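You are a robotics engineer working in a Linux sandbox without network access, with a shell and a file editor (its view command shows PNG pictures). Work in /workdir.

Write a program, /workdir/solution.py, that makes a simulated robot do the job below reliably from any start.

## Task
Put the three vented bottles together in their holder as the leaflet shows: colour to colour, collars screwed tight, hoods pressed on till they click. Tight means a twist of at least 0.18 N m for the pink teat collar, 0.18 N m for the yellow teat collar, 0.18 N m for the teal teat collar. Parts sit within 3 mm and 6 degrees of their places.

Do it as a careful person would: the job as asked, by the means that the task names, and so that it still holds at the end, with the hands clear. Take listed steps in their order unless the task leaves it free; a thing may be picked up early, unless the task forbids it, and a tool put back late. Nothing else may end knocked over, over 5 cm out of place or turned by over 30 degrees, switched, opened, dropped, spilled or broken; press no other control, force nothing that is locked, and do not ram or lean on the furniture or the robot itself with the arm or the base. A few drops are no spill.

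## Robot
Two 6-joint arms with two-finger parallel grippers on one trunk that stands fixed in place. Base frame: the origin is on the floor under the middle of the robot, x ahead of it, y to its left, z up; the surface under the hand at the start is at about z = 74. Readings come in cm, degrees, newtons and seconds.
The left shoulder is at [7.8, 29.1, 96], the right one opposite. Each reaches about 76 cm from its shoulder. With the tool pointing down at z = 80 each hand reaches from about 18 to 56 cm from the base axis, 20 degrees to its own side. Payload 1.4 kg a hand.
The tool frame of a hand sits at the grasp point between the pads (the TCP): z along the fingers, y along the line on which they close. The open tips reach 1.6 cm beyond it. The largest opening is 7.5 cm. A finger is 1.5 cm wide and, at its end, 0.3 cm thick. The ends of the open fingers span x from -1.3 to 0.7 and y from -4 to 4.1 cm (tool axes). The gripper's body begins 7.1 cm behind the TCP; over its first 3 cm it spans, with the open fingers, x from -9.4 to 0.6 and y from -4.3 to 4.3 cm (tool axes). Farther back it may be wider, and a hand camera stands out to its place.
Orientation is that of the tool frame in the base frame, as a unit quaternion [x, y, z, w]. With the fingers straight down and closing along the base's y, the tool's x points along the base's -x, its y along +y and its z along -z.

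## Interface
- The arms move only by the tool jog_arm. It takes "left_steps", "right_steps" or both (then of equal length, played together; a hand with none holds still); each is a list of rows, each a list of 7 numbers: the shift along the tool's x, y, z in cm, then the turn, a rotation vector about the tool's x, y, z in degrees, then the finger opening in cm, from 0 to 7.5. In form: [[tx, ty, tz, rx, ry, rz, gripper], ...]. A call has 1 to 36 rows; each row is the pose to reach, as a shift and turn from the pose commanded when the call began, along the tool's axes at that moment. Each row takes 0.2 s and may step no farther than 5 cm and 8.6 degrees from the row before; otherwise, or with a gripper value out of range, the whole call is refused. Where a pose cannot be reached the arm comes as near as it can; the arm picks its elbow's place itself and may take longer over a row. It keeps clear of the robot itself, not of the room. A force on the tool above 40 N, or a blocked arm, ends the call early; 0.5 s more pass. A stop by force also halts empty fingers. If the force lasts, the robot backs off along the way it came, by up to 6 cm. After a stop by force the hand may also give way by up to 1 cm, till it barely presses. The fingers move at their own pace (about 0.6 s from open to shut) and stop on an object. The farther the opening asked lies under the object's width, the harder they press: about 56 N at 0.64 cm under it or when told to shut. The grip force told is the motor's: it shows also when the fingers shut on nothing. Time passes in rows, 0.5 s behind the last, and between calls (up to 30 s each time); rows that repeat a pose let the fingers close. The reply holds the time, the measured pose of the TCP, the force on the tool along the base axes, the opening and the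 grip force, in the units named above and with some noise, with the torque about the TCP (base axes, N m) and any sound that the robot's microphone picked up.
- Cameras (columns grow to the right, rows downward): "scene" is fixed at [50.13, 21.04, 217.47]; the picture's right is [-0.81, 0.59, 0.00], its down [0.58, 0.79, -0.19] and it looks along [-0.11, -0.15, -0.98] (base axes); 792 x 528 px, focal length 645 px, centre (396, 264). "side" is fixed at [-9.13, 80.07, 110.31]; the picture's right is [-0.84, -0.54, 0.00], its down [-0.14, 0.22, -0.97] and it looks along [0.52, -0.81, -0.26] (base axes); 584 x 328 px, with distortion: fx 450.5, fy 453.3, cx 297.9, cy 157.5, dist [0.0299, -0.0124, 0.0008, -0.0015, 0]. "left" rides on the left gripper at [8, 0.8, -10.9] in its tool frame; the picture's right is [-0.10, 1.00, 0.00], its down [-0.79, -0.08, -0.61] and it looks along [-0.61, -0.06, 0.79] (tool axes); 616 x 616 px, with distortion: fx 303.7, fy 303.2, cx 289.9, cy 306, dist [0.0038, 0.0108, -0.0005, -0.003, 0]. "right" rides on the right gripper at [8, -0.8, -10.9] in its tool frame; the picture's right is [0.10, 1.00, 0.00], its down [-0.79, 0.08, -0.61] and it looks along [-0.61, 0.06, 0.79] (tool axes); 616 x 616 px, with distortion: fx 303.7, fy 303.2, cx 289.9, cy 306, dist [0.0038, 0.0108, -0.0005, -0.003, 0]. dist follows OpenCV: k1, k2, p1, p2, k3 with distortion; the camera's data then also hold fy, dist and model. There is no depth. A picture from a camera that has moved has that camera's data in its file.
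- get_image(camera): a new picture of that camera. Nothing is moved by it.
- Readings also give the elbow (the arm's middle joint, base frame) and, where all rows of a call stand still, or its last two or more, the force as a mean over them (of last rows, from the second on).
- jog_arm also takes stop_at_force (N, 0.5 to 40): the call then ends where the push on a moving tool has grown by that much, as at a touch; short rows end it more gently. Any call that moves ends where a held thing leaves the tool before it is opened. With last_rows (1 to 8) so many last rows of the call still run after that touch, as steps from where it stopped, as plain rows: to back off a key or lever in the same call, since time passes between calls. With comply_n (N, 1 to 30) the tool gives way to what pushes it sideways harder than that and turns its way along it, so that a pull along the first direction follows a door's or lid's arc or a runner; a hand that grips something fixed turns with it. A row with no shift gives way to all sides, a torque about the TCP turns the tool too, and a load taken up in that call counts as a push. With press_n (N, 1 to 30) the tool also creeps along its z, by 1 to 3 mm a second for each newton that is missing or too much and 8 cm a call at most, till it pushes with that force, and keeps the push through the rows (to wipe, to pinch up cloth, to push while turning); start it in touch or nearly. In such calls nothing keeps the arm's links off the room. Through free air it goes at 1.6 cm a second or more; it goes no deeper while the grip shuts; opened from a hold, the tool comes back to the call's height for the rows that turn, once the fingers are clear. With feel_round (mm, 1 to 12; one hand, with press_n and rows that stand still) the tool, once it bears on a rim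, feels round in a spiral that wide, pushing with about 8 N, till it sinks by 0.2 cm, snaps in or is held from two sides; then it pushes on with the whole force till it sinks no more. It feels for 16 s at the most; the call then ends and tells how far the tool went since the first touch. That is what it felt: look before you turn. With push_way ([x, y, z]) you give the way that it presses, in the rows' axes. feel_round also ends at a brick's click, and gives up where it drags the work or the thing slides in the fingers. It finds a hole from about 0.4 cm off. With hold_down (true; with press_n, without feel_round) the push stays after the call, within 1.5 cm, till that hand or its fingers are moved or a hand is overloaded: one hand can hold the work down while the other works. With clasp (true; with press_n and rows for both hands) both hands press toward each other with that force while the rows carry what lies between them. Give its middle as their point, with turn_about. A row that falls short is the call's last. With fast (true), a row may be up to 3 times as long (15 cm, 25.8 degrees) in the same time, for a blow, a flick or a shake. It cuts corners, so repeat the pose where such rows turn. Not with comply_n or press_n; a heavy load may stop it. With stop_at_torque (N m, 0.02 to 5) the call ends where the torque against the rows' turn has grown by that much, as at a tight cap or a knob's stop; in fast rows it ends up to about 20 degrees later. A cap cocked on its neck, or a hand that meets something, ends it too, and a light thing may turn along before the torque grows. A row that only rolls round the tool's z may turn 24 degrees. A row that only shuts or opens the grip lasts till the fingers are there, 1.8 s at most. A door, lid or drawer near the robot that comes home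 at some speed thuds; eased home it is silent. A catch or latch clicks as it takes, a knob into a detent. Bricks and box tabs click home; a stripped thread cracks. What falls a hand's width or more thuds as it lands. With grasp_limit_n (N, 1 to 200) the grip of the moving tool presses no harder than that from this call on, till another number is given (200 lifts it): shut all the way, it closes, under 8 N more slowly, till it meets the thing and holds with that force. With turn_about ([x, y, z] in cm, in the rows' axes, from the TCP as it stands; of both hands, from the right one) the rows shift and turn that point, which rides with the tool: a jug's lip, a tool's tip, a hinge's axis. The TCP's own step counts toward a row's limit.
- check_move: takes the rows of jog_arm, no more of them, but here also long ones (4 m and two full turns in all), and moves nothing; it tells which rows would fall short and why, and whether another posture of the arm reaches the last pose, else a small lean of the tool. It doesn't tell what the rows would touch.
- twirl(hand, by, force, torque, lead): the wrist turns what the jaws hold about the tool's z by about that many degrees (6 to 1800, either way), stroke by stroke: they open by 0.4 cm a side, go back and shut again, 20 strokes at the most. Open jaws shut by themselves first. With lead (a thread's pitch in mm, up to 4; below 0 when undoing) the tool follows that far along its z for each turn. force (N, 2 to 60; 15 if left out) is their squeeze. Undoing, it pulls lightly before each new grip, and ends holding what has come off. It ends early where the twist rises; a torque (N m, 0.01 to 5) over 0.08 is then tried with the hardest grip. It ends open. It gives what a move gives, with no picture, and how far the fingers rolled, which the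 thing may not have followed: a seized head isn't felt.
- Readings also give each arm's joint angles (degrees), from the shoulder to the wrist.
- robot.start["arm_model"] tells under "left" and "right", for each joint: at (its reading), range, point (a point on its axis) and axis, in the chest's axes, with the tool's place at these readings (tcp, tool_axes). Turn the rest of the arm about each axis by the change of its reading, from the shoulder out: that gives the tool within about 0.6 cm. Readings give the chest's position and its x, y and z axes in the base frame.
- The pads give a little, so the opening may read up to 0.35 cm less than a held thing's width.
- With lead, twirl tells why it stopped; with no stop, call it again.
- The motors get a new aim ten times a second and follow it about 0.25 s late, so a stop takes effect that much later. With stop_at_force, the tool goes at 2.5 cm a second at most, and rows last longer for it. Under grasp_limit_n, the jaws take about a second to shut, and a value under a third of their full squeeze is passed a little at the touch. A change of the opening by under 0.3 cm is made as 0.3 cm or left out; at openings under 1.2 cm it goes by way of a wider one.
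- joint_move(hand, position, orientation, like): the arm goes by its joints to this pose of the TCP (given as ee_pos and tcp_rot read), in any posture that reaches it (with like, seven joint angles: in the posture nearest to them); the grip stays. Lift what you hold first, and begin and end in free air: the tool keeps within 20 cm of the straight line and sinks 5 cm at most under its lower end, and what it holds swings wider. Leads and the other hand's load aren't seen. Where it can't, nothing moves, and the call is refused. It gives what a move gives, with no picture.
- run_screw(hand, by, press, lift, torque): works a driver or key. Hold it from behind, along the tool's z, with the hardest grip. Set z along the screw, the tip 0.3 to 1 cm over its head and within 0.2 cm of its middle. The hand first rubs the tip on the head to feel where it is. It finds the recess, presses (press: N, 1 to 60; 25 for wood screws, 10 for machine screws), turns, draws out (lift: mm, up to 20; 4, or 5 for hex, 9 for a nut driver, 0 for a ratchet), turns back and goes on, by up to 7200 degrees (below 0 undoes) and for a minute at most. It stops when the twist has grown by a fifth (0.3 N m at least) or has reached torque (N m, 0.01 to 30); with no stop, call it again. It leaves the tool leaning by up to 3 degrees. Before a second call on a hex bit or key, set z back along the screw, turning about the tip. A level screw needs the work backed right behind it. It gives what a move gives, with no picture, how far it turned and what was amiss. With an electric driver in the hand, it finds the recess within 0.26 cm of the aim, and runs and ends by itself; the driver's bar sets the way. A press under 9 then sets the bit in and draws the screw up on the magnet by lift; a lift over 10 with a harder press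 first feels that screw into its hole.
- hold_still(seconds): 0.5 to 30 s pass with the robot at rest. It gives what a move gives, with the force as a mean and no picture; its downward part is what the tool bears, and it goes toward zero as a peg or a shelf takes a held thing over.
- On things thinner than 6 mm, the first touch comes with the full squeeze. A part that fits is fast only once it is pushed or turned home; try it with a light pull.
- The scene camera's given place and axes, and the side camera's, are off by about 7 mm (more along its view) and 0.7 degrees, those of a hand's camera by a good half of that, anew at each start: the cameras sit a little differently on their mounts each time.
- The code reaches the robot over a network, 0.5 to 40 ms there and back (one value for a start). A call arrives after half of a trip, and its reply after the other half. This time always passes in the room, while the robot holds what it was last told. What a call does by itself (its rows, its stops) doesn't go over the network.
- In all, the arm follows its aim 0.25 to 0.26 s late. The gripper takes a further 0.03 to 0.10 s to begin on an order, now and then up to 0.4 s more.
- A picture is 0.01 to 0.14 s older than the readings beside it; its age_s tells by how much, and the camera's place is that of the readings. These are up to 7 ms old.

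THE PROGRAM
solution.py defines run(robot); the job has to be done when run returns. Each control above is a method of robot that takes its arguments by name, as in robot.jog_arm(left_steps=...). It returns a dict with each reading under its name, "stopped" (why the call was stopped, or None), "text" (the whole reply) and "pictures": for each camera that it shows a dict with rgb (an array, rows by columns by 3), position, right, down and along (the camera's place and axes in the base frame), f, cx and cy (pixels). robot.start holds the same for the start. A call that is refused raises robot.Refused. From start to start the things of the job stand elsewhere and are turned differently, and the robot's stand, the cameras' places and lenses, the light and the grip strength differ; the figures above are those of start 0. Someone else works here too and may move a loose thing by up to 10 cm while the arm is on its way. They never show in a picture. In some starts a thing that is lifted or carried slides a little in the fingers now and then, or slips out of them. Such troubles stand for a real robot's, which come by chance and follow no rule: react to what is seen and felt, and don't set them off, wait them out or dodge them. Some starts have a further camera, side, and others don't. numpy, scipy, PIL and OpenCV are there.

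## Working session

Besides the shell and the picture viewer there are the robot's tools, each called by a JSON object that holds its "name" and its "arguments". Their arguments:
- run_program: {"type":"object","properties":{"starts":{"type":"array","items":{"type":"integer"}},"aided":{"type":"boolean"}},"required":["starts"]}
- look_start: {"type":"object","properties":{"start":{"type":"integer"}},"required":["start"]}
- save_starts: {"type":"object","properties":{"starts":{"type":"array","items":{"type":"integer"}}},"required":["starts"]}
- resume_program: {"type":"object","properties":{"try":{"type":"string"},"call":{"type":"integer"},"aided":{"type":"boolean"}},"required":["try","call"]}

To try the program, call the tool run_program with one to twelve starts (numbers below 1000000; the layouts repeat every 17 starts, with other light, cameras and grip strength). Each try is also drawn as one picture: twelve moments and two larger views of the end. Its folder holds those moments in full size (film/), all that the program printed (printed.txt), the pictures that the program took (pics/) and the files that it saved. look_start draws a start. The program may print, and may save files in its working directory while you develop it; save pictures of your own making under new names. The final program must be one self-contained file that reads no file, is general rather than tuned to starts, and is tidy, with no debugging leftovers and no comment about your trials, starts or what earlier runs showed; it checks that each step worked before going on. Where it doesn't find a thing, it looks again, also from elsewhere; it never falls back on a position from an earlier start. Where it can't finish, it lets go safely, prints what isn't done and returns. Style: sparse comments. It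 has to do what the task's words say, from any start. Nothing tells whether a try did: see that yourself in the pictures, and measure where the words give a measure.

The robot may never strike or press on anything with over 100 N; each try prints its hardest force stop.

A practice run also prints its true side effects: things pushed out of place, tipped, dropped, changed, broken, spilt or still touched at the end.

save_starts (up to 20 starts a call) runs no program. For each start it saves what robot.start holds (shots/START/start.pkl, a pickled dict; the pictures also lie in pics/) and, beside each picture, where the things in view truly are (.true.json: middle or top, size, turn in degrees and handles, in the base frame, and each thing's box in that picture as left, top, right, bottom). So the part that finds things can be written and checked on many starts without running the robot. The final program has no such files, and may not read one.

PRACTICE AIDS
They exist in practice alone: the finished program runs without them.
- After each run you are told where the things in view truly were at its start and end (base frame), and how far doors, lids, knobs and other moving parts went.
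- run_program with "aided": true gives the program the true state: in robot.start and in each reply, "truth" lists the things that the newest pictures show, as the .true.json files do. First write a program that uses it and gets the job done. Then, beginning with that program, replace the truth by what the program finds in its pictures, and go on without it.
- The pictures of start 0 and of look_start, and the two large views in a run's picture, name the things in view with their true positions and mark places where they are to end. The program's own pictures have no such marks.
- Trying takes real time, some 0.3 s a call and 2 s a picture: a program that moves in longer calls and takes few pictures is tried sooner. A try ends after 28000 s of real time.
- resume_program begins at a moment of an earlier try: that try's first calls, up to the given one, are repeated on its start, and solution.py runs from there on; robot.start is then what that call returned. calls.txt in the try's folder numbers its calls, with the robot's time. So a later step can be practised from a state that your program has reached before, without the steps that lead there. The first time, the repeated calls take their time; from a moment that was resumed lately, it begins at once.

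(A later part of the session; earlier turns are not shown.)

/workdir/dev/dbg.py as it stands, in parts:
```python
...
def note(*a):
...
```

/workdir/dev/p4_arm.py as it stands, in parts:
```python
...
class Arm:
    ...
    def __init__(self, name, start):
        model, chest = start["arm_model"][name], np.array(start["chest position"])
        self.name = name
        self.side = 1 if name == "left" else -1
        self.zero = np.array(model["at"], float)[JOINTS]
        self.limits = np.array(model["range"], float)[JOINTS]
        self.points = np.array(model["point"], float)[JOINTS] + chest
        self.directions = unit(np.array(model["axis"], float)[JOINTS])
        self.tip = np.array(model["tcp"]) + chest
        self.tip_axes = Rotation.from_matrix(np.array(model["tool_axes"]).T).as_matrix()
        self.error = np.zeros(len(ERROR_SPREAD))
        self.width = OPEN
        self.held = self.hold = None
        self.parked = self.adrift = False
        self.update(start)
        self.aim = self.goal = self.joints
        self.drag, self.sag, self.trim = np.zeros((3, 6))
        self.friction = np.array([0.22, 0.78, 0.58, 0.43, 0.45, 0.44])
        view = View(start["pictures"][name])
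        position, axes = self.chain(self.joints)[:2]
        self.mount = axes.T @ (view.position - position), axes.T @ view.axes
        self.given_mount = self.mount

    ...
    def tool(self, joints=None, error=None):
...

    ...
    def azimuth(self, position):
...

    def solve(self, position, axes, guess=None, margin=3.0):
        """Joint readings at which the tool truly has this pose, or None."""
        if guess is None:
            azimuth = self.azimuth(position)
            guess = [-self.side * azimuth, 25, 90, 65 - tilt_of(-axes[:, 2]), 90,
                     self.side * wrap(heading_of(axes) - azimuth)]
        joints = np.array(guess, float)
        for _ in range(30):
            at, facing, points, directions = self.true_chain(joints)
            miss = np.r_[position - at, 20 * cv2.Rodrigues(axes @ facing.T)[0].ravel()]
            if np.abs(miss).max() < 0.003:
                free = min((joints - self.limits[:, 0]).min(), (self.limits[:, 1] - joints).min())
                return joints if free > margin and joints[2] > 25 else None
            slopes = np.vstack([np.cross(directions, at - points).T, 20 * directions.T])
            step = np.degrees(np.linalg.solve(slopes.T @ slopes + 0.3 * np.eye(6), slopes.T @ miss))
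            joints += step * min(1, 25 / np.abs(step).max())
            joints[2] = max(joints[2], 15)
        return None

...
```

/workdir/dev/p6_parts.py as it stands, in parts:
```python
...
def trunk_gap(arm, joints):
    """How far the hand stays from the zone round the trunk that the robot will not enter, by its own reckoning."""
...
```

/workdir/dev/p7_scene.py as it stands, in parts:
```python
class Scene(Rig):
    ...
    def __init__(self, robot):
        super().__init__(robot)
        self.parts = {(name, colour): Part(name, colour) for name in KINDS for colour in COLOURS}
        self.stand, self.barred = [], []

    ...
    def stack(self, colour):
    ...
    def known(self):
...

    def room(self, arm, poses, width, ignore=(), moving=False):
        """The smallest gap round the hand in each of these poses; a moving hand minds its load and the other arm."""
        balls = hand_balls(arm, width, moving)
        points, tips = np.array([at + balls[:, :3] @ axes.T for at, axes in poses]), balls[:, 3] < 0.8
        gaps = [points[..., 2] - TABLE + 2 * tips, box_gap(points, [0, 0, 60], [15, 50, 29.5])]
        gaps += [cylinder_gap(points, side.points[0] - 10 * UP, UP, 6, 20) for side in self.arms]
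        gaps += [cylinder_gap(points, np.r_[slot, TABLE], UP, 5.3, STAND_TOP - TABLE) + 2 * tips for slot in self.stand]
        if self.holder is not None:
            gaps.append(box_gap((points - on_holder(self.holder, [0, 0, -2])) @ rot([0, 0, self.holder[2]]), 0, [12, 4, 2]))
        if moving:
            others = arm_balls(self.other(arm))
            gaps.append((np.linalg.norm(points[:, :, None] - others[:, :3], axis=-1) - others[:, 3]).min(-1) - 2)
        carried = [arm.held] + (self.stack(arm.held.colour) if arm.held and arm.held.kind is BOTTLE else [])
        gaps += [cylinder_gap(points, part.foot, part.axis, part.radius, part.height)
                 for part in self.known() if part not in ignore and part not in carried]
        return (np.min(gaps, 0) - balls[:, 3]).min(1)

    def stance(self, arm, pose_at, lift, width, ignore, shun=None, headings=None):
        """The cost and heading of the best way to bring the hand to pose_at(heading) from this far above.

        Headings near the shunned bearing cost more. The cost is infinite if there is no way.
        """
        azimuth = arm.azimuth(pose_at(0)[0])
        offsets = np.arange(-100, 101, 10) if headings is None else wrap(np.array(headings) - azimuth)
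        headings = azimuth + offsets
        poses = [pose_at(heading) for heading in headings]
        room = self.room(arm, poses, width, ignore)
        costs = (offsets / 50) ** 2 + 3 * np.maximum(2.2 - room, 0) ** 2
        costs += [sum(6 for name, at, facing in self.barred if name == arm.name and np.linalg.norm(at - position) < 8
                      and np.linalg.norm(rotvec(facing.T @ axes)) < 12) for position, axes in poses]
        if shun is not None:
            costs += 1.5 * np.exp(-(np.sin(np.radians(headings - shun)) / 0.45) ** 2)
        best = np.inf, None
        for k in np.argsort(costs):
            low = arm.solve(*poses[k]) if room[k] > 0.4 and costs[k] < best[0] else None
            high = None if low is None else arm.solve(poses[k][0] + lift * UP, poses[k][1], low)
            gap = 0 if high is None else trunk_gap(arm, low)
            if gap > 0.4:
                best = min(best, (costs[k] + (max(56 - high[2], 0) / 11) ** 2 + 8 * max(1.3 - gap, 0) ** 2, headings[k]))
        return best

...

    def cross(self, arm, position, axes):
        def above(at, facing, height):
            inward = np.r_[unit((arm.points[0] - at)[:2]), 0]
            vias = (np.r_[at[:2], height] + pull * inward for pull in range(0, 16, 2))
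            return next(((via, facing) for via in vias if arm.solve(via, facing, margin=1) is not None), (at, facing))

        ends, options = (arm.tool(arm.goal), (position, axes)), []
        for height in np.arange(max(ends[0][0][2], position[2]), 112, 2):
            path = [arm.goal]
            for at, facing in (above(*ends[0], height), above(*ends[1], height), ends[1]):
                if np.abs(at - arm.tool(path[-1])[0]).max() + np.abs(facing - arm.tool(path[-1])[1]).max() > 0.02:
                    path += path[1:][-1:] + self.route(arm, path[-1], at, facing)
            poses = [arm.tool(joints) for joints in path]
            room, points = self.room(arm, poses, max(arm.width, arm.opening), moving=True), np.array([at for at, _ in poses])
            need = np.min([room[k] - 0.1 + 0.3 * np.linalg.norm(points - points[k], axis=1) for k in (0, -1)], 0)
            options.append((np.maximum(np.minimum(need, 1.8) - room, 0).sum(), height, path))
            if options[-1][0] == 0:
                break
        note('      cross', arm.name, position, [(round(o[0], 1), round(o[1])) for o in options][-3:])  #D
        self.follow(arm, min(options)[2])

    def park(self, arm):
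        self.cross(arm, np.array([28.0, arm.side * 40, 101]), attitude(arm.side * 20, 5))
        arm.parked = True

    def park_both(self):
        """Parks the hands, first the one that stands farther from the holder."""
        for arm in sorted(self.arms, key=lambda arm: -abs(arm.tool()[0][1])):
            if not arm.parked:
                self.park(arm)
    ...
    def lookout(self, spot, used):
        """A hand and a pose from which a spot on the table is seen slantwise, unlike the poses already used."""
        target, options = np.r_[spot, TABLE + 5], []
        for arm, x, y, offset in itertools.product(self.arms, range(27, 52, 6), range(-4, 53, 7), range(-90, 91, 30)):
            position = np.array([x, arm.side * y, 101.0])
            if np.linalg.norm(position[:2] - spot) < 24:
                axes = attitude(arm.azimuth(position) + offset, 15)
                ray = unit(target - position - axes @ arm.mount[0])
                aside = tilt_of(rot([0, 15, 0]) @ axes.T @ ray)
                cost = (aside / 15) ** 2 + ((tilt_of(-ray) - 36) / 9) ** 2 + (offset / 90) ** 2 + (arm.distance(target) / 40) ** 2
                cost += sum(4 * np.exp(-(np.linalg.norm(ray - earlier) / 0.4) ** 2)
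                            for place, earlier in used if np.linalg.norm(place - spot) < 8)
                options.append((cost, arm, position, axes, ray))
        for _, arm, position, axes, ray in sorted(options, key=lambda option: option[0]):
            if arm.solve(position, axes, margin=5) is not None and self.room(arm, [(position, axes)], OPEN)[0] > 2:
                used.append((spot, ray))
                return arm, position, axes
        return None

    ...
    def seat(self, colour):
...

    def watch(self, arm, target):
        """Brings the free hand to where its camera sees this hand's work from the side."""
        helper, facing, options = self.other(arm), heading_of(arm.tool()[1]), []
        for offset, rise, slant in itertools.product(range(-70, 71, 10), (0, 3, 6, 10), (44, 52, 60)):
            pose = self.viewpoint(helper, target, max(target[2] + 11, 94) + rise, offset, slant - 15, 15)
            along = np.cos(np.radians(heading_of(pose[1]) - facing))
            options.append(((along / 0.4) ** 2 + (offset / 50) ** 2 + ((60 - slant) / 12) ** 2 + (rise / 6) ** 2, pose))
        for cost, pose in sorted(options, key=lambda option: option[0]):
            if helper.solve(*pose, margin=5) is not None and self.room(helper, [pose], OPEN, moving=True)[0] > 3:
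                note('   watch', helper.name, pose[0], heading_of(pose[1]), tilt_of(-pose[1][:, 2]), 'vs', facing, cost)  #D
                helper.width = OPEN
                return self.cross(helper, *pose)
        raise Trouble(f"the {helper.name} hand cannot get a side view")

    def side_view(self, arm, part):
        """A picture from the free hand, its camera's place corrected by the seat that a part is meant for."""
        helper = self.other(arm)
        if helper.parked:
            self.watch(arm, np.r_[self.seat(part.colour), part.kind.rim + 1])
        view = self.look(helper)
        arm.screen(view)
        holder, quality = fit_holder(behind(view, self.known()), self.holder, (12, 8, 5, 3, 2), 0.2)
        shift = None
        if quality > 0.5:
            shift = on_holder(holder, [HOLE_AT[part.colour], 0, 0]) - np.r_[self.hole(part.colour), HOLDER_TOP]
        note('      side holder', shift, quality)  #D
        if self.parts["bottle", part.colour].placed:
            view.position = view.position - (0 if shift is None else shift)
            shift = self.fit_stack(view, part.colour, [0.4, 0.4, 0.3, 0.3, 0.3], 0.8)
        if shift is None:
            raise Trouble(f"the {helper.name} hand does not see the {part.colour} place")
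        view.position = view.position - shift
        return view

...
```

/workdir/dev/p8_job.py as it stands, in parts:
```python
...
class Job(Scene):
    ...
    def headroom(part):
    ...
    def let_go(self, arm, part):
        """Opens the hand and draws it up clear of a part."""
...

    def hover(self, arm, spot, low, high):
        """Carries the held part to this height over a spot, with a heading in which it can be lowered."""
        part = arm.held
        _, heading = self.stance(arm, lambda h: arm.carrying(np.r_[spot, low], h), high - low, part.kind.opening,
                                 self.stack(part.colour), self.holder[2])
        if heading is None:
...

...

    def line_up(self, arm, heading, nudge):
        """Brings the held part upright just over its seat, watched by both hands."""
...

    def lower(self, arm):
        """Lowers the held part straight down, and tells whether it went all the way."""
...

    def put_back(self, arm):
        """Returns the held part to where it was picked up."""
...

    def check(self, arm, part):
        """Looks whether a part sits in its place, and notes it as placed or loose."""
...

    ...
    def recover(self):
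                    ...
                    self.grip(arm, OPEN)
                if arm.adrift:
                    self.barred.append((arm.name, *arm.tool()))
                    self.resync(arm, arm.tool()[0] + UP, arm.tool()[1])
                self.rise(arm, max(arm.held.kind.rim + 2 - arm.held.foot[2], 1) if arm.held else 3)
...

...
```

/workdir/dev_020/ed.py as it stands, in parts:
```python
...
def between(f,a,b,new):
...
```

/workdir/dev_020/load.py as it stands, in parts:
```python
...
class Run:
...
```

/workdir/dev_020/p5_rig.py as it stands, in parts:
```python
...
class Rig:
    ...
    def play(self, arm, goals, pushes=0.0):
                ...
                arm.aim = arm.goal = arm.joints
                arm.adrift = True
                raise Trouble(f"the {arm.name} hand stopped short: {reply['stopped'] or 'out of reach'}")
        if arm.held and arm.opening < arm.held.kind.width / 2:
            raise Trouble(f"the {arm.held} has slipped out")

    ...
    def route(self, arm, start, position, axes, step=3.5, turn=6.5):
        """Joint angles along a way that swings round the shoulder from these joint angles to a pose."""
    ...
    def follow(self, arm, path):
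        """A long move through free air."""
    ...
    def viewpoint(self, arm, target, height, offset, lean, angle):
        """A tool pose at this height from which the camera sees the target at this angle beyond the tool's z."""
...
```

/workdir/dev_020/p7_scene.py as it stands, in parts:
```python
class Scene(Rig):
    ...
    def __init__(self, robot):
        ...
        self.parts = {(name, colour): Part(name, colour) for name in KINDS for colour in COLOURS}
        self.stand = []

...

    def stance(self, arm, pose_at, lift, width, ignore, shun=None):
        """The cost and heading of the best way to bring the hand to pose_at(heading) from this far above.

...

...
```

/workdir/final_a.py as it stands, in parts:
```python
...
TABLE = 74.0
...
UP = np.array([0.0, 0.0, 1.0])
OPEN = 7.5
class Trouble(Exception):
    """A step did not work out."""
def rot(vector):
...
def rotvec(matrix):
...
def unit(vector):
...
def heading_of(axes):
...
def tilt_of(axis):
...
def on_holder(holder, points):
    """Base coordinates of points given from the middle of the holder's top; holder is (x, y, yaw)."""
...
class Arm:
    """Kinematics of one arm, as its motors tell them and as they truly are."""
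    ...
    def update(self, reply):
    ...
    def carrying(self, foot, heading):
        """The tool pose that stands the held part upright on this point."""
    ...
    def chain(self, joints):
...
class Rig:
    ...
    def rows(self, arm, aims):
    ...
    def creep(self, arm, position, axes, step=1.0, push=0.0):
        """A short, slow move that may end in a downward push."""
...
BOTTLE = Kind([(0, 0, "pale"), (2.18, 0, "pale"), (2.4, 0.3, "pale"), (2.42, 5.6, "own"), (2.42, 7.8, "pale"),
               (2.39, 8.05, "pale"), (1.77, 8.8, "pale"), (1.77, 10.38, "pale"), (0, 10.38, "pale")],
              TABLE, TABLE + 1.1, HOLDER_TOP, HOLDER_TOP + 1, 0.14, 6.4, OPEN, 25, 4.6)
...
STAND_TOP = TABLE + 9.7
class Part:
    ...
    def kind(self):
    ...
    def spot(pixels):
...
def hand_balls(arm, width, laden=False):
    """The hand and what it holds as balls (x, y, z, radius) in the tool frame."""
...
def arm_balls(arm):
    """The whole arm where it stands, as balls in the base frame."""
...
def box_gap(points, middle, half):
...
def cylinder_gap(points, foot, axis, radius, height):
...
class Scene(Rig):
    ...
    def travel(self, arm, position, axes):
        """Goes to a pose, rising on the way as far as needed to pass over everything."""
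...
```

```bash
cd /workdir; ls runs/025_start55 runs/025_start55/pics | head -40; ls runs/025_start55/pics | wc -l; sed -n 445,470p runs/026_start55/notes.txt | cut -c1-240
```

```text
runs/025_start55:
calls.txt
film
film.png
pics
printed.txt
solution.py

runs/025_start55/pics:
000_left.json
000_left.png
000_right.json
000_right.png
000_scene.json
000_scene.png
000_side.json
000_side.png
004_scene.json
004_scene.png
006_left.json
006_left.png
009_left.json
009_left.png
011_left.json
011_left.png
014_left.json
014_left.png
016_left.json
016_left.png
019_left.json
019_left.png
021_left.json
021_left.png
025_right.json
025_right.png
028_right.json
028_right.png
030_right.json
030_right.png
033_right.json
292
[402]       cross left [25.41 -1.57 95.1 ] [((0.0), 101)]
[404]    meet [ 0.43 -0.17  0.15] [-0.01  0.01  1.  ] 0.62 ERR [0.27 0.05 0.15] tilt 1
[407]    helper 4.67 [-1.6  0.9  1.4] [ 1.3  0.8 -0.3]
[407] MARK both teal
[408]    twist 2.5 0.31 0.32 [ 3.1 -0.6  0.8] [-0.9  0.9  1.9] -0.49
[409]    twist 3.5 0.4 0.44 [-0.8 -1.3 -0.1] [-0.3  1.7  1.6] -0.94
[410] TRUE rel 7.0 bottle -158.0 [28.0, -8.4, 96.6] tilt 1 dz 6.6 age 0 0
[413]       cross left [ 28.  40. 101.] [((0.0), 101)]
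[414]       cross right [51.43 -5.21 90.9 ] [((0.0), 102)]
[416]       holder [ 0.37 -0.52 -0.35] 0.93
[416]    watch left [53.33 11.65 94.  ] -97.88 45.0 vs -30.73 2.38
[416]       cross left [53.33 11.65 94.  ] [((0.0), 101)]
[418]       side holder [-0.31  0.4   0.  ] 0.85
[418]       held teal bottle [-0.08 -0.   -0.07] [ 0.49 -0.29] [1.64, 1.55] ERR [ 0.06  0.31 -0.03] tilt 0
[418]    over teal bottle [-0.64  0.95] 1.58 0.17 TRUE miss [-0.7   0.63] tilt 0 foot 80.3
[419]       settle [-0.21 -0.06 -0.3 ] [0. 0. 0. 0. 0. 0.]
[420]       settle [-0.11  0.05 -0.12] [-0.06  0.08 -0.52  0.21 -0.02  0.28]
[421]       settle [0.02 0.08 0.09] [-0.11  0.17 -0.84  0.38  0.01  0.19]
[422]       holder [-0.12  0.22  0.35] 0.98
[423]       side holder [-0.22  0.16  0.  ] 0.86
[423]       held teal bottle [ 0.04 -0.   -0.09] [-0.29 -0.2 ] [1.67, 1.57] ERR [ 0.07  0.26 -0.01] tilt 1
[423]    over teal bottle [ 0.23 -0.24] 0.5 0.78 TRUE miss [ 0.1  -0.47] tilt 1 foot 79.2
[424]       settle [0.02 0.03 0.15] [-0.11  0.17 -0.84  0.38  0.01  0.19]
[425]       holder [ 0.02  0.01 -0.19] 1.0
[426]       side holder [-0.22  0.16  0.  ] 0.87
[426]       held teal bottle [ 0.02 -0.01 -0.01] [-0.35 -0.18] [1.69, 1.6] ERR [ 0.08  0.29 -0.07] tilt 0
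```

```bash
cd /workdir; cat > solution.py <<'E'
def run(robot):
    print(robot.start["text"])
    robot.get_image(camera="scene")
    robot.get_image(camera="left")
    robot.get_image(camera="right")
E
```

```text
(no output)
```

{"name": "resume_program", "arguments": {"try": "runs/025_start55", "call": 410}}

```text
start 55: the program ran to its end; ended at 852 s after 3 calls; force stops 0; side effects: vb collar teal is still touched; picture: runs/027_start55/film.png
truly, at the start (base frame, cm): bottle holder middle [46.0, 1.9, 75.8], turned -60.0 degrees; pink vented bottle middle [39.8, 20.4, 79.2], turned -75.0 degrees; vent tube middle [55.2, 36.4, 80.2], turned -105.0 degrees; yellow vented bottle middle [36.0, 28.1, 79.2], turned -82.0 degrees; vent tube middle [53.8, 31.1, 80.2], turned -105.0 degrees; teal vented bottle middle [28.3, 41.2, 79.2], turned -102.0 degrees; vent tube middle [52.3, 25.8, 80.2], turned -105.0 degrees; pink teat collar middle [31.4, -34.8, 76.6], turned 14.0 degrees; pink bottle hood middle [51.0, -18.3, 76.3], turned 9.0 degrees; yellow teat collar middle [29.1, -12.0, 76.6], turned -24.0 degrees; yellow bottle hood middle [52.4, -36.1, 76.3], turned -13.0 degrees; teal teat collar middle [36.0, -19.6, 76.6], turned 7.0 degrees; teal bottle hood middle [59.3, -21.5, 76.3], turned -23.0 degrees; drying stand middle [53.8, 31.1, 78.8], turned -105.0 degrees
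truly, at the end (base frame, cm): bottle holder middle [46.0, 1.9, 75.8], turned -60.0 degrees; pink vented bottle middle [41.9, 8.8, 80.3], turned -107.0 degrees; vent tube middle [45.8, 1.9, 82.0], turned -151.0 degrees; yellow vented bottle middle [45.8, 1.9, 80.3], turned -105.0 degrees; vent tube middle [50.7, -4.7, 87.1], turned -138.0 degrees; teal vented bottle middle [50.8, -4.8, 85.4], turned -130.0 degrees; vent tube middle [41.9, 8.8, 82.0], turned -146.0 degrees; pink teat collar middle [41.9, 8.8, 86.9], turned -151.0 degrees; pink bottle hood middle [51.0, -18.3, 76.3], turned 9.0 degrees; yellow teat collar middle [45.8, 1.9, 86.9], turned 107.0 degrees; yellow bottle hood middle [52.4, -36.1, 76.3], turned -13.0 degrees; teal teat collar middle [50.7, -4.8, 92.0], turned -131.0 degrees; teal bottle hood middle [59.3, -21.5, 76.3], turned -23.0 degrees; leaflet middle [76.4, 10.8, 87.3], turned -82.0 degrees; drying stand middle [53.6, 31.2, 78.8], turned -105.0 degrees
time: 852.2
left_ee_pos: [32.51, -3.7, 101.95]
left_tcp_rot: [0.064, 0.917, -0.039, 0.391]
left_ft_force: [-1.7, 3.2, -1.6]
left_wrist_torque: [0.06, 0.02, -0.07]
left_width: 7.5
left_grasp_force: 0.0
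left_joint angles: [61.1, 11.7, 0.0, 89.9, 45.2, 124.4, 42.6]
left_elbow: [9.48, 23.59, 121.9]
left hand out of reach, approached as far as the arm can: row 23 (row 23: the arm would meet the other arm; short by 0.6 cm and 0.0 degrees)
right_ee_pos: [50.38, -4.9, 91.11]
right_tcp_rot: [-0.662, 0.711, 0.167, 0.17]
right_ft_force: [0.5, 0.0, 0.3]
right_wrist_torque: [-0.02, 0.0, 0.04]
right_width: 4.3
right_grasp_force: 56.3
right_joint angles: [25.7, 50.2, 0.0, 48.6, 67.3, 66.0, -57.3]
right_elbow: [26.09, -20.3, 112.9]
left joints allow a turn about the tool's z of: [0.0, -70.0]
chest position: [0.0, -0.01, 96.01]
chest axes: [[1.0, 0.0, 0.0], [0.0, 1.0, 0.0], [0.0, 0.0, 1.0]]
```

View /workdir/runs/027_start55/film.png

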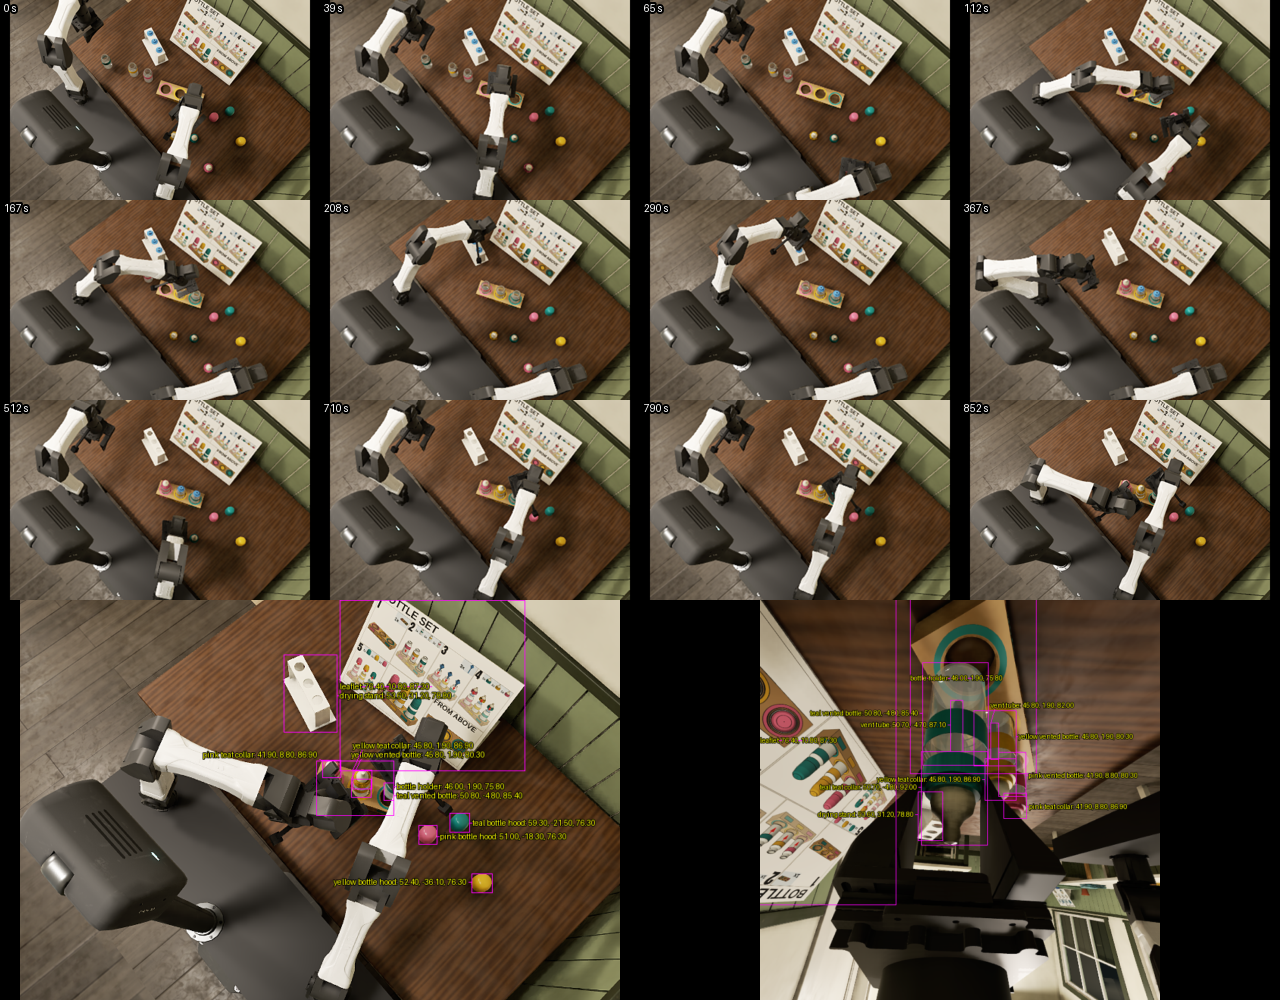

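```bash
cd /workdir; ls runs/027_start55/pics; cat dev/t_plan.py dev/load.py; python3 - <<'E'
import pickle
s=pickle.load(open('/workdir/shots/0/start.pkl','rb'))
import json
print(json.dumps(s['arm_model']['right'])[:1500])
E
```

```text
463_scene.json
463_scene.png
464_left.json
464_left.png
465_right.json
465_right.png
exec(open('/workdir/dev/load.py').read())
import json,time
def truth(s):
    out={}
    for f in glob.glob(f'/workdir/shots/{s}/pics/*.true.json'):
        for v in json.load(open(f)).values():
            if isinstance(v,list):
                for t in v: out[(t['name'],tuple(t['centre']))]=t
    return list(out.values())
N={'bottle': '%s vented bottle', 'collar': '%s teat collar', 'hood': '%s bottle hood'}
def world(s):
    class R: start=pickle.load(open(f'/workdir/shots/{s}/start.pkl','rb'))
    g=Job(R); T=truth(s)+truth(s+17)
    h=[t for t in T if 'holder' in t['name']][0]; g.holder=np.r_[h['centre'][:2],h['yaw']]
    vents=sorted({tuple(t['centre'][:2]) for t in T if t['name']=='vent tube'})
    for (n,c),p in g.parts.items():
        if n=='vent':
            if vents: p.foot=np.r_[vents.pop(),VENT.rest]; g.stand.append(p.foot[:2])
        else:
            t=[t for t in T if t['name']==N[n]%c]
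            if t: p.foot=np.r_[t[0]['centre'][:2],TABLE]
    return g
if __name__=='__main__':
  for s in range(17):
    g=world(s); out=[]; t0=time.time()
    def note(*a): out.append(f"{a[1].name[0]}{a[1].colour[0]}:{a[2][0]} c{a[3][0]:.1f} o{a[3][1]-a[4]:.0f} l{a[3][2]:.0f}"+(f' OFF{a[3][3]}' if a[3][3] else ''))
    for step,p in g.steps():
        if step==g.install:
            if p.foot is not None:
                try: g.plan(p)
                except Trouble as e: out.append(f'FAIL {p} {p.foot}')
            p.placed=True; g.set_holder(g.holder)
    print(s,f'{time.time()-t0:.0f}s',*out,sep=' | ')
import glob,pickle,sys,os
for f in sorted(glob.glob('/workdir/dev/p[0-9]_*.py')): exec(compile(open(f).read(),f,'exec'))
np.set_printoptions(precision=2, suppress=True, linewidth=220)
def note(*a): print(*a)
class Run:
    def __init__(s,d):
        s.d=d if '/' in d else glob.glob(f'/workdir/runs/{d}*')[0]; s.L=pickle.load(open(s.d+'/log.pkl','rb')); s.log=s.L['log']; s.start=s.L['start'] or pickle.load(open('/workdir/shots/%s/start.pkl'%s.d.split('start')[-1],'rb'))
        s.files=sorted(f for f in glob.glob(s.d+'/pics/*.png') if not os.path.basename(f).startswith('000'))
        s.idx=[i for i,l in enumerate(s.log) if l[0]=='get_image']
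        s.files=s.files[len(s.files)-len(s.idx):]
        s.arms={n:Arm(n,s.start) for n in ('left','right')}
        s.by={int(os.path.basename(f)[:3]):(f,i) for f,i in zip(s.files,s.idx)}
    def truth(s,n=None):
        T={t['name']:t for t in s.start.get('truth',[])}
        for l in s.log[:(s.by[n][1]+1 if n else 0)]:
            T.update({t['name']:t for t in l[2].get('truth',[])})
        return T
    def view(s,n,final=True):
        f,i=s.by[n]; name,kw,r,st=s.log[i]; cam=kw['camera']
        pic=dict(r['pictures'][cam]); pic['rgb']=cv2.imread(f)[...,::-1]
        if cam in s.arms:
            a=s.arms[cam]; k=s.log[-1][3][cam] if final else st[cam]
            a.joints=st[cam]['joints']; a.error=k['error']; a.mount=k['mount']; a.opening=st[cam]['opening']
            v=View(pic); a.mark(v); v.arm=a; v.tool=a.tool()
        else: v=View(pic)
        v.raw=pic['rgb']
        return v
def draw(v,items,centre=None,half=80,S=5):
    im=cv2.resize(np.ascontiguousarray(v.raw[...,::-1]),None,fx=S,fy=S,interpolation=cv2.INTER_CUBIC)
    im=(255*(im/255.)**0.7).astype(np.uint8)
    for px,col in items:
        for p in px: cv2.circle(im,tuple(np.round((p+.5)*S-.5).astype(int).clip(-9999,9999).tolist()),1,col,-1)
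    if centre is not None:
        im=np.pad(im,((half*S,)*2,(half*S,)*2,(0,0))); c=np.round(centre*S).astype(int).clip(0,[im.shape[1]-2*half*S,im.shape[0]-2*half*S])
        im=im[c[1]:c[1]+2*half*S,c[0]:c[0]+2*half*S]
    return im
def sheet(ims,cols,out='/workdir/view/a.png'):
    H=max(i.shape[0] for i in ims);W=max(i.shape[1] for i in ims)
    ims=[np.pad(i,((0,H-i.shape[0]),(0,W-i.shape[1]),(0,0))) for i in ims]
    while len(ims)%cols: ims.append(ims[0]*0)
    cv2.imwrite(out,np.vstack([np.hstack(ims[i:i+cols]) for i in range(0,len(ims),cols)]))

def off(*a): return ''
def mark(*a): pass
def turns(*a): return ''
def pic_at(r,call): return min(r.by,key=lambda k:abs(r.by[k][1]+1+r.L['first']-call))
{"at": [-28.65, 5.73, 0.0, 100.91, 72.97, 90.84, -28.18], "range": [[-148.0, 173.0], [-88.0, 118.0], [0.0, 0.0], [2.0, 175.0], [-88.0, 88.0], [2.0, 178.0], [-118.0, 118.0]], "point": [[6.0, -30.0, -4.09], [7.76, -30.96, 0.0], [7.76, -30.96, 0.0], [10.07, -32.22, 26.27], [32.18, -44.3, 25.0], [35.69, -46.22, 17.63], [32.22, -44.38, 14.07]], "axis": [[0.0, 0.0, 1.0], [0.4795, 0.8775, 0.0], [0.0, 0.0, 0.0], [0.4795, 0.8775, 0.0], [0.4795, 0.8775, 0.0], [-0.8775, 0.4795, -0.0069], [-0.001, -0.0162, -0.9999]], "slides": [false, false, false, false, false, false, false], "tcp": [27.8, -44.56, 0.98], "tool_axes": [[-1.0, 0.0083, 0.0009], [0.0083, 0.9998, -0.0163], [-0.001, -0.0162, -0.9999]]}
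```

```bash
cd /workdir/dev; cat > t_a.py <<'E'
exec(open('/workdir/dev/load.py').read())
S=pickle.load(open('/workdir/shots/4/start.pkl','rb'))
L,R=Arm('left',S),Arm('right',S)
L.joints=np.array([61.1, 11.7, 89.9, 45.2, 124.4, 42.6]); R.joints=np.array([25.7, 50.2, 48.6, 67.3, 66.0, -57.3]); R.opening=4.3
for a in (L,R):
    p,ax,pts,_=a.chain(a.joints); print(a.name,p,heading_of(ax),tilt_of(-ax[:,2])); print(pts)
A,B=arm_balls(L),arm_balls(R)
d=np.linalg.norm(A[:,None,:3]-B[None,:,:3],axis=-1)-A[:,None,3]-B[None,:,3]
for k in np.argsort(d.ravel())[:8]:
    i,j=np.unravel_index(k,d.shape); print(i,j,len(A),A[i],B[j],d[i,j])
E
python3 t_a.py; grep -l "other arm" ../runs/*/notes.txt ../runs/*/printed.txt
```

```text
left [ 32.53  -3.71 101.95] -8.506644746405925 46.338474134722944
[[  6.    30.    91.91]
 [  6.96  28.25  96.  ]
 [  9.55  23.56 121.86]
 [ 21.73   1.5  122.8 ]
 [ 25.29  -4.94 118.78]
 [ 26.21  -2.48 114.17]]
right [50.39 -4.89 91.11] 86.12514779944397 27.530327444756104
[[  6.   -30.    91.91]
 [  7.8  -29.13  96.  ]
 [ 26.08 -20.34 112.89]
 [ 48.72  -9.44 115.08]
 [ 53.78  -7.01 108.84]
 [ 50.4   -7.05 104.76]]
12 53 66 [ 33.16  -8.48 111.85   1.3 ] [ 35.78 -15.67 113.83   4.5 ] 2.1010243702376235
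12 54 66 [ 33.16  -8.48 111.85   1.3 ] [ 39.02 -14.11 114.14   4.5 ] 2.639088990117572
12 52 66 [ 33.16  -8.48 111.85   1.3 ] [ 32.55 -17.23 113.52   4.5 ] 3.122424754559062
11 53 66 [ 31.45  -8.27 110.04   1.3 ] [ 35.78 -15.67 113.83   4.5 ] 3.575250736875015
11 52 66 [ 31.45  -8.27 110.04   1.3 ] [ 32.55 -17.23 113.52   4.5 ] 3.8712182103726516
32 53 66 [ 31.87  -6.38 113.33   1.5 ] [ 35.78 -15.67 113.83   4.5 ] 4.089288302111864
12 55 66 [ 33.16  -8.48 111.85   1.3 ] [ 42.25 -12.55 114.45   4.5 ] 4.494939249596019
32 54 66 [ 31.87  -6.38 113.33   1.5 ] [ 39.02 -14.11 114.14   4.5 ] 4.559657628441672
../runs/021_start0/printed.txt
../runs/027_start55/printed.txt
```

```bash
cd /workdir/dev; cat > t_a.py <<'E'
exec(open('/workdir/dev/load.py').read())
def balls(arm,j,w):
    position, axes, points, _ = arm.chain(j)
    b = hand_balls(arm, w)
    links = np.concatenate([np.linspace(points[k], points[k + 1], 8) for k in (1, 2, 3)])
    return np.c_[b[:, :3] @ axes.T + position, b[:, 3]], np.c_[links, np.full(len(links), 4.5)]
def gap(A,B): return (np.linalg.norm(A[:,None,:3]-B[None,:,:3],axis=-1)-A[:,None,3]-B[None,:,3]).min()
for d in sorted(glob.glob('/workdir/runs/02[346]_*')):
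    L=pickle.load(open(d+'/log.pkl','rb'))
    if not L['start']: continue
    a,b=Arm('left',L['start']),Arm('right',L['start']); rows=[]
    for i,(n,kw,r,st) in enumerate(L['log']):
        if n!='jog_arm': continue
        a.update(r); b.update(r)
        (h1,l1),(h2,l2)=balls(a,a.joints,a.opening),balls(b,b.joints,b.opening)
        both=a.opening<5 and b.opening<5 or max(tilt_of(-a.read[1][:,2]),tilt_of(-b.read[1][:,2]))>65
        rows.append((i,both,gap(h1,h2),min(gap(h1,l2),gap(h2,l1)),gap(l1,l2)))
    r=np.array(rows); m=r[:,1]>0
    print(d[-11:],'watch: hh,hl,ll',r[~m,2:].min(0),r[~m][r[~m,2:].argmin(0),0],' twist:',r[m,2:].min(0) if m.any() else '')
E
python3 t_a.py
```

```text
023_start10 watch: hh,hl,ll [ 6.47  5.92 10.59] [164. 390. 444.]  twist: [ 0.91  5.37 11.66]
023_start13 watch: hh,hl,ll [5.55 5.11 6.59] [191. 119. 120.]  twist: [ 0.82  6.08 11.93]
/023_start4 watch: hh,hl,ll [ 5.2   3.88 10.35] [176. 155. 167.]  twist: [ 0.93  5.74 12.33]
/023_start7 watch: hh,hl,ll [ 5.33  4.54 10.09] [131. 739. 121.]  twist: [ 0.15  4.62 11.56]
/023_start9 watch: hh,hl,ll [4.69 5.39 9.6 ] [142. 139. 131.]  twist: [ 0.14  4.99 11.43]
024_start37 watch: hh,hl,ll [ 5.96  6.19 10.89] [186. 183. 173.]  twist: [ 0.72  5.33 11.87]
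024_start38 watch: hh,hl,ll [4.67 3.37 9.52] [130. 130. 142.]  twist: [ 0.71  5.44 11.68]
024_start39 watch: hh,hl,ll [ 5.62  6.24 10.4 ] [175. 175. 146.]  twist: [ 0.75  4.93 11.34]
024_start40 watch: hh,hl,ll [5.24 3.99 9.48] [154. 303. 305.]  twist: [ 0.32  5.36 11.18]
024_start41 watch: hh,hl,ll [ 6.54  5.62 11.35] [139. 369. 153.]  twist: [ 0.56  5.08 12.04]
024_start42 watch: hh,hl,ll [5.23 4.53 9.32] [513. 520. 418.]  twist: [ 0.56  5.27 12.39]
024_start43 watch: hh,hl,ll [4.97 5.8  9.84] [146. 146. 160.]  twist: [ 0.18  4.86 11.31]
024_start44 watch: hh,hl,ll [4.96 5.45 9.76] [139. 385. 129.]  twist: [ 1.08  5.49 11.87]
024_start45 watch: hh,hl,ll [3.67 4.32 8.81] [191. 189. 197.]  twist: [ 0.64  4.74 12.78]
024_start46 watch: hh,hl,ll [ 4.97  3.77 10.  ] [496. 209.  99.]  twist: [ 0.23  5.56 11.6 ]
024_start47 watch: hh,hl,ll [5.5  5.76 9.24] [207. 207. 112.]  twist: [ 0.72  5.84 11.44]
024_start48 watch: hh,hl,ll [5.41 5.55 9.72] [183. 161. 112.]  twist: [ 0.29  5.56 11.37]
026_start55 watch: hh,hl,ll [ 5.87  5.29 10.42] [148. 128. 140.]  twist: [ 0.31  4.98 11.03]
026_start59 watch: hh,hl,ll [4.98 4.14 8.56] [435. 355. 411.]  twist: [ 0.27  4.88 11.8 ]
026_start61 watch: hh,hl,ll [ 6.35  6.29 10.26] [137. 366. 425.]  twist: [ 0.9  5.6 11.4]
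026_start62 watch: hh,hl,ll [4.05 4.39 9.5 ] [482. 203. 361.]  twist: [ 0.28  5.28 11.18]
026_start63 watch: hh,hl,ll [5.07 4.08 6.35] [222. 111. 111.]  twist: [ 0.22  5.16 11.9 ]
026_start64 watch: hh,hl,ll [6.02 6.64 8.87] [204. 202. 299.]  twist: [ 0.62  5.65 11.58]
```

```bash
cd /workdir/dev; cat ed.py; cp -r /workdir/dev /workdir/dev_026; cat > t_e.py <<'E'
exec(open('/workdir/dev/ed.py').read())
between('p6_parts.py','def arm_balls(arm):','def trunk_gap(', '''def arm_balls(arm, chain):
    """The whole arm in one posture, as balls in the base frame."""
    position, axes, points, _ = chain
    balls = hand_balls(arm, max(arm.width, arm.opening), True)
    links = np.concatenate([np.linspace(points[k], points[k + 1], 8) for k in (1, 2, 3)])
    return np.r_[np.c_[balls[:, :3] @ axes.T + position, balls[:, 3]], np.c_[links, np.full(len(links), 4.5)]]


def arms_gap(arm, joints, other, other_joints):
    """The gap between the arms, truly or by the robot's own reckoning, whichever is less."""
    gaps = []
    for chain in (Arm.chain, Arm.true_chain):
        first, second = arm_balls(arm, chain(arm, joints))[:, None], arm_balls(other, chain(other, other_joints))
        gaps.append((np.linalg.norm(first[..., :3] - second[:, :3], axis=-1) - first[..., 3] - second[:, 3]).min())
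    return min(gaps)


''')
E
grep -n "def between" -A8 ed.py
```

```text
def sub(f,a,b,n=1):
    s=open(f).read(); assert s.count(a)>=1,(f,a); assert n==0 or s.count(a)==1,(f,a,s.count(a)); open(f,'w').write(s.replace(a,b))
def between(f,a,b,new):
    s=open(f).read(); i=s.index(a); j=s.index(b,i+1) if b else len(s); open(f,'w').write(s[:i]+new+s[j:])
3:def between(f,a,b,new):
4-    s=open(f).read(); i=s.index(a); j=s.index(b,i+1) if b else len(s); open(f,'w').write(s[:i]+new+s[j:])
```

```bash
cd /workdir/dev; cat >> t_e.py <<'E'
sub('p4_arm.py','''        self.parked = self.adrift = False
''','''        self.parked = self.adrift = False
        self.barred = []
''')
sub('p4_arm.py','''    def solve(self, position''','''    def penalty(self, position, axes):
        """The extra cost of a pose that is close to those in which something went wrong."""
        return sum(6 for at, facing in self.barred
                   if np.linalg.norm(at - position) < 8 and np.linalg.norm(rotvec(facing.T @ axes)) < 12)

    def solve(self, position''')
sub('p5_rig.py','''                arm.adrift = True
''','''                arm.adrift = True
                arm.barred.append(arm.tool(goals[-1]))
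''')
f='p7_scene.py'
sub(f,"self.stand, self.barred = [], []","self.stand = []")
between(f,'    def room(self','    def stance(','''    def gaps(self, points, ignore):
        """How far these points are from the trunk, the holder and the parts."""
        gaps = [box_gap(points, [0, 0, 60], [15, 50, 29.5])]
        gaps += [cylinder_gap(points, arm.points[0] - 10 * UP, UP, 6, 20) for arm in self.arms]
        if self.holder is not None:
            gaps.append(box_gap((points - on_holder(self.holder, [0, 0, -2])) @ rot([0, 0, self.holder[2]]), 0, [12, 4, 2]))
        gaps += [cylinder_gap(points, part.foot, part.axis, part.radius, part.height)
                 for part in self.known() if part not in ignore]
        return np.min(gaps, 0)

    def floor_gaps(self, points):
        """How far these points are from the table and the drying stand."""
        stand = [cylinder_gap(points, np.r_[slot, TABLE], UP, 5.3, STAND_TOP - TABLE) for slot in self.stand]
        return np.min([points[..., 2] - TABLE] + stand, 0)

    def carried(self, arm):
        return [arm.held] + (self.stack(arm.held.colour) if arm.held and arm.held.kind is BOTTLE else [])

    def room(self, arm, poses, width, ignore=(), laden=False):
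        """The smallest gap round the hand in each of these poses; fingertips may go closer to the table."""
        balls = hand_balls(arm, width, laden)
        points = np.array([at + balls[:, :3] @ axes.T for at, axes in poses])
        gaps = np.minimum(self.gaps(points, [*ignore, *self.carried(arm)]), self.floor_gaps(points) + 2 * (balls[:, 3] < 0.8))
        return (gaps - balls[:, 3]).min(1)

''')
sub(f,"ignore, shun=None, headings=None):","ignore, shun=None):")
between(f,"        azimuth = arm.azimuth(pose_at(0)[0])","        poses = [pose_at(heading)","""        offsets = np.arange(-100, 101, 10)
        headings = arm.azimuth(pose_at(0)[0]) + offsets
""")
between(f,"        costs = (offsets / 50)","        if shun is not None","""        costs = (offsets / 50) ** 2 + 3 * np.maximum(2.2 - room, 0) ** 2 + [arm.penalty(*pose) for pose in poses]
""")
between(f,"    def cross(self","    def park(self",'''    def cross(self, arm, position, axes):
        self.follow(arm, self.way(arm, position, axes)[1])

    def way(self, arm, position, axes):
        """The least cramped path to a pose, and how cramped it is."""
        def above(at, facing, height):
            inward = np.r_[unit((arm.points[0] - at)[:2]), 0]
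            vias = (np.r_[at[:2], height] + pull * inward for pull in range(0, 16, 2))
            return next(((via, facing) for via in vias if arm.solve(via, facing, margin=1) is not None), (at, facing))

        other, ends, options = self.other(arm), (arm.tool(arm.goal), (position, axes)), []
        low, high = sorted(at[2] for at, _ in ends)
        for height in [*np.arange(high, 112, 2), max(low, 93)]:
            path = [arm.goal]
            for at, facing in (above(*ends[0], height), above(*ends[1], height), ends[1]):
                if np.abs(at - arm.tool(path[-1])[0]).max() + np.abs(facing - arm.tool(path[-1])[1]).max() > 0.02:
                    path += path[1:][-1:] + self.route(arm, path[-1], at, facing)
            poses = [arm.tool(joints) for joints in path]
            room = np.minimum(self.room(arm, poses, max(arm.width, arm.opening), laden=True),
                              [arms_gap(arm, joints, other, other.joints) - 2.2 for joints in path])
            points = np.array([at for at, _ in poses])
            need = np.min([room[k] - 0.1 + 0.3 * np.linalg.norm(points - points[k], axis=1) for k in (0, -1)], 0)
            options.append((np.maximum(np.minimum(need, 1.8) - room, 0).sum(), path))
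            if options[-1][0] == 0:
                break
        note('      way', arm.name, position, round(height), [round(o[0], 1) for o in options])  #D
        return min(options, key=lambda option: option[0])

''')
between(f,"    def watch(self","    def side_view(",'''    def watch(self, arm, part):
        """Brings the free hand to where its camera sees a held part and its seat from the side."""
        helper, (position, axes), options = self.other(arm), arm.tool(), []
        target, helper.width = np.r_[self.seat(part.colour), part.kind.rim + 1], OPEN
        postures = [arm.joints] + self.route(arm, arm.joints, position - (part.foot[2] - part.kind.seat) * UP, axes)
        for offset, rise, slant in itertools.product(range(-70, 71, 10), (0, 3, 6, 10), (44, 52, 60)):
            pose = self.viewpoint(helper, target, max(target[2] + 11, 94) + rise, offset, slant - 15, 15)
            along = np.cos(np.radians(heading_of(pose[1]) - heading_of(axes)))
            cost = (along / 0.4) ** 2 + (offset / 50) ** 2 + ((60 - slant) / 12) ** 2 + (rise / 6) ** 2
            options.append((cost + helper.penalty(*pose), pose))
        for cost, pose in sorted(options, key=lambda option: option[0]):
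            joints = helper.solve(*pose, margin=5)
            if (joints is not None and self.room(helper, [pose], OPEN)[0] > 3
                    and all(arms_gap(helper, joints, arm, posture) > 4 for posture in postures)):
                cramp, path = self.way(helper, *pose)
                note('   watch', helper.name, pose[0], heading_of(pose[1]), tilt_of(-pose[1][:, 2]), 'vs', heading_of(axes), cost, cramp)  #D
                if cramp < 0.5:
                    return self.follow(helper, path)
        raise Trouble(f"the {helper.name} hand cannot get a side view")

''')
sub(f,"self.watch(arm, np.r_[self.seat(part.colour), part.kind.rim + 1])","self.watch(arm, part)")
sub(f,"""                options.append((cost, arm, position, axes, ray))""","""                options.append((cost + arm.penalty(position, axes), arm, position, axes, ray))""")
f='p8_job.py'
sub(f,"""                if arm.adrift:
                    self.barred.append((arm.name, *arm.tool()))
""","""                arm.barred.append(arm.tool())
                if arm.adrift:
""")
E
python3 t_e.py; grep -n "moving\|barred" p*.py; cat t_seat.py | head -30
```

```text
p4_arm.py:44:        self.barred = []
p4_arm.py:147:        return sum(6 for at, facing in self.barred
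p5_rig.py:2:# ---------------------------------------------------------------- moving and looking
p5_rig.py:43:                arm.barred.append(arm.tool(goals[-1]))
p8_job.py:303:                arm.barred.append(arm.tool())
exec(open('/workdir/dev/load.py').read())
exec(open('/workdir/dev/dbg.py').read().replace('def run(','def _run(').replace('def note(','def _note('))
def at(r,call):
    n=pic_at(r,call); i=r.by[n][1]; name,kw,rep,st=r.log[i]
    g=object.__new__(Job); g.__dict__.update(restore(st['rig']))
    for p in g.parts.values(): p.profile=p.kind.profile
    class S: pass
    global SPY
    SPY=S(); SPY.V=rep.get('truth',[]); SPY.T=r.truth(n); SPY.rig=g; SPY.true=lambda name:[t for k,t in SPY.T.items() if name in k]
    pic=dict(rep['pictures'][kw['camera']]); pic['rgb']=cv2.imread(r.by[n][0])[...,::-1]; v=View(pic); v.raw=pic['rgb']
    arm=getattr(g,kw['camera'],None)
    if arm: arm.mark(v)
    return g,arm,v
def over(v,p,col):
    ax=upright(p.axis); return [(v.project(e[0]@ax.T+p.foot),col) for e in contour(p.profile,p.paint,ax.T@(v.position-p.foot))]
if __name__=='__main__' and len(sys.argv)>1:
    r=Run('018'); ims=[]
    for call,c in ((167,'pink'),(172,'pink'),(181,'pink'),(226,'pink'),(247,'yellow'),(253,'yellow'),(307,'yellow'),(329,'teal'),(333,'teal'),(403,'teal'),(422,'pink'),(424,'pink')):
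        g,arm,v=at(r,call); print(call)
        if arm.held: g.see_held(arm,v)
        g.see_seat(v,c); w=g.whole(c)
        ims.append(draw(v,over(v,w,(0,255,0)),v.project(w.point(9)),170,1))
    sheet(ims,4)
```

```bash
cd /workdir/dev; cat > t_e.py <<'E'
exec(open('/workdir/dev/ed.py').read())
f='p8_job.py'
between(f,"    def hover(self","    def line_up(",'''    def approach(self, arm, spot, low, high):
        """The heading in which the held part can be lowered on a spot between these heights, or None."""
        part = arm.held
        return self.stance(arm, lambda h: arm.carrying(np.r_[spot, low], h), high - low, part.kind.opening,
                           self.stack(part.colour), self.holder[2])[1]

    def put(self, arm):
        """Sets the held part in its place; where it hangs up, tries again a little to the side."""
        part = arm.held
        seat, high = self.seat(part.colour), part.kind.rim + 2.5
        heading = self.approach(arm, seat, part.kind.seat, high)
        if heading is None:
            raise Trouble(f"the {part} cannot be brought to its place as it is held")
        self.travel(arm, *arm.carrying(np.r_[seat, high], heading))
        for nudge in ([0, 0], [0, 0], [-0.15, 0], [0.15, 0], [0, 0.15], [0, -0.15], [-0.3, 0], [0.3, 0]):
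            self.line_up(arm, heading, rot([0, 0, heading])[:2, :2] @ nudge)
            if self.lower(arm):
                self.let_go(arm, part)
                return self.check(arm, part)
        raise Trouble(f"the {part} does not go down into its place")

''')
between(f,"    def put_back(self","    def check(",'''    def free_spots(self, arm):
        """Places on the table with room for the held part, those in easy reach of the hand first."""
        grid = np.array(list(itertools.product(range(28, 57, 4), range(-44, 45, 4), [TABLE + 7])), float)
        stand = [np.linalg.norm(grid[:, :2] - slot, axis=1) - 5.3 for slot in self.stand]
        gaps = np.min([self.gaps(grid - 5 * UP, self.carried(arm))] + stand, 0)
        return sorted(grid[gaps > 5, :2], key=lambda spot: np.linalg.norm(spot - [40, arm.side * 18]))

    def put_back(self, arm):
        """Stands the held part where it was picked up, or else on a free spot."""
        part = arm.held
        for foot in [np.r_[part.home[:2], part.kind.rest]] + [np.r_[spot, TABLE] for spot in self.free_spots(arm)]:
            high = foot[2] + self.headroom(part) + 1
            heading = self.approach(arm, foot[:2], foot[2], high)
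            if heading is not None:
                self.travel(arm, *arm.carrying(np.r_[foot[:2], high], heading))
                self.creep(arm, *arm.carrying(foot + 0.2 * UP, heading))
                return self.let_go(arm, part)
        raise Trouble(f"there is no room to put the {part} down")

''')
E
python3 t_e.py; cat > t_a.py <<'E'
exec(open('/workdir/dev/t_seat.py').read())
import time,re
for d in sys.argv[1:]:
    r=Run(glob.glob('/workdir/runs/'+d)[0])
    for line in open(r.d+'/notes.txt'):
        m=re.match(r'\[(\d+)\] +watch',line)
        if m:
            g,arm,v=at(r,int(m[1]))
            for a in g.arms: a.barred=[]
            out=[]; note=lambda *a: out.append(a) if 'watch' in a[0] else None
            g.follow=lambda *a:None; t=time.time()
            try: g.watch(arm,arm.held)
            except Trouble as e: print(e); continue
            old=float(line.split()[-1]); o=out[-1]
            if abs(old-o[-2])>0.05 or len(out)>1: print(d,m[1],arm.held,'old',old,'new',round(o[-2],2),'cramp',[round(x[-1],1) for x in out],o[2],round(time.time()-t,1))
E
python3 t_a.py 026_start55 026_start59 024_start38 024_start45 024_start46 024_start40 026_start62 026_start63
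```

```text
167Traceback (most recent call last):
  File "/workdir/dev/t_a.py", line 1, in <module>
    exec(open('/workdir/dev/t_seat.py').read())
    ~~~~^^^^^^^^^^^^^^^^^^^^^^^^^^^^^^^^^^^^^^^
  File "<string>", line 20, in <module>
  File "/workdir/dev/p7_scene.py", line 352, in see_held
    side, front = (self.clear_view(view, part) for view in (self.side_view(arm, part), front))
                                                            ~~~~~~~~~~~~~~^^^^^^^^^^^
  File "/workdir/dev/p7_scene.py", line 332, in side_view
    self.watch(arm, part)
    ~~~~~~~~~~^^^^^^^^^^^
  File "/workdir/dev/p7_scene.py", line 317, in watch
    options.append((cost + helper.penalty(*pose), pose))
                           ~~~~~~~~~~~~~~^^^^^^^
  File "/workdir/dev/p4_arm.py", line 147, in penalty
    return sum(6 for at, facing in self.barred
                                   ^^^^^^^^^^^
AttributeError: 'Arm' object has no attribute 'barred'. Did you mean: 'parked'?
```

```bash
cd /workdir/dev; python3 - <<'E'
s=open('t_seat.py').read(); s=s[:s.index("if __name__")].replace("    class S: pass","    for a in g.arms: a.__dict__.setdefault('barred',[])\n    class S: pass"); open('t_seat.py','w').write(s)
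E
python3 t_a.py 026_start55 026_start59 024_start38 024_start45 024_start46 024_start40 026_start62 026_start63
```

```text
026_start55 483 yellow hood old 1.18 new 0.69 cramp [np.float64(0.0)] [ 32.68   4.85 104.5 ] 0.1
024_start38 500 yellow hood old 0.64 new 0.43 cramp [np.float64(0.0)] [ 31.26   5.12 104.5 ] 0.1
024_start46 191 pink collar old 0.79 new 0.89 cramp [np.float64(0.0)] [ 41.09  23.1  102.1 ] 0.1
```

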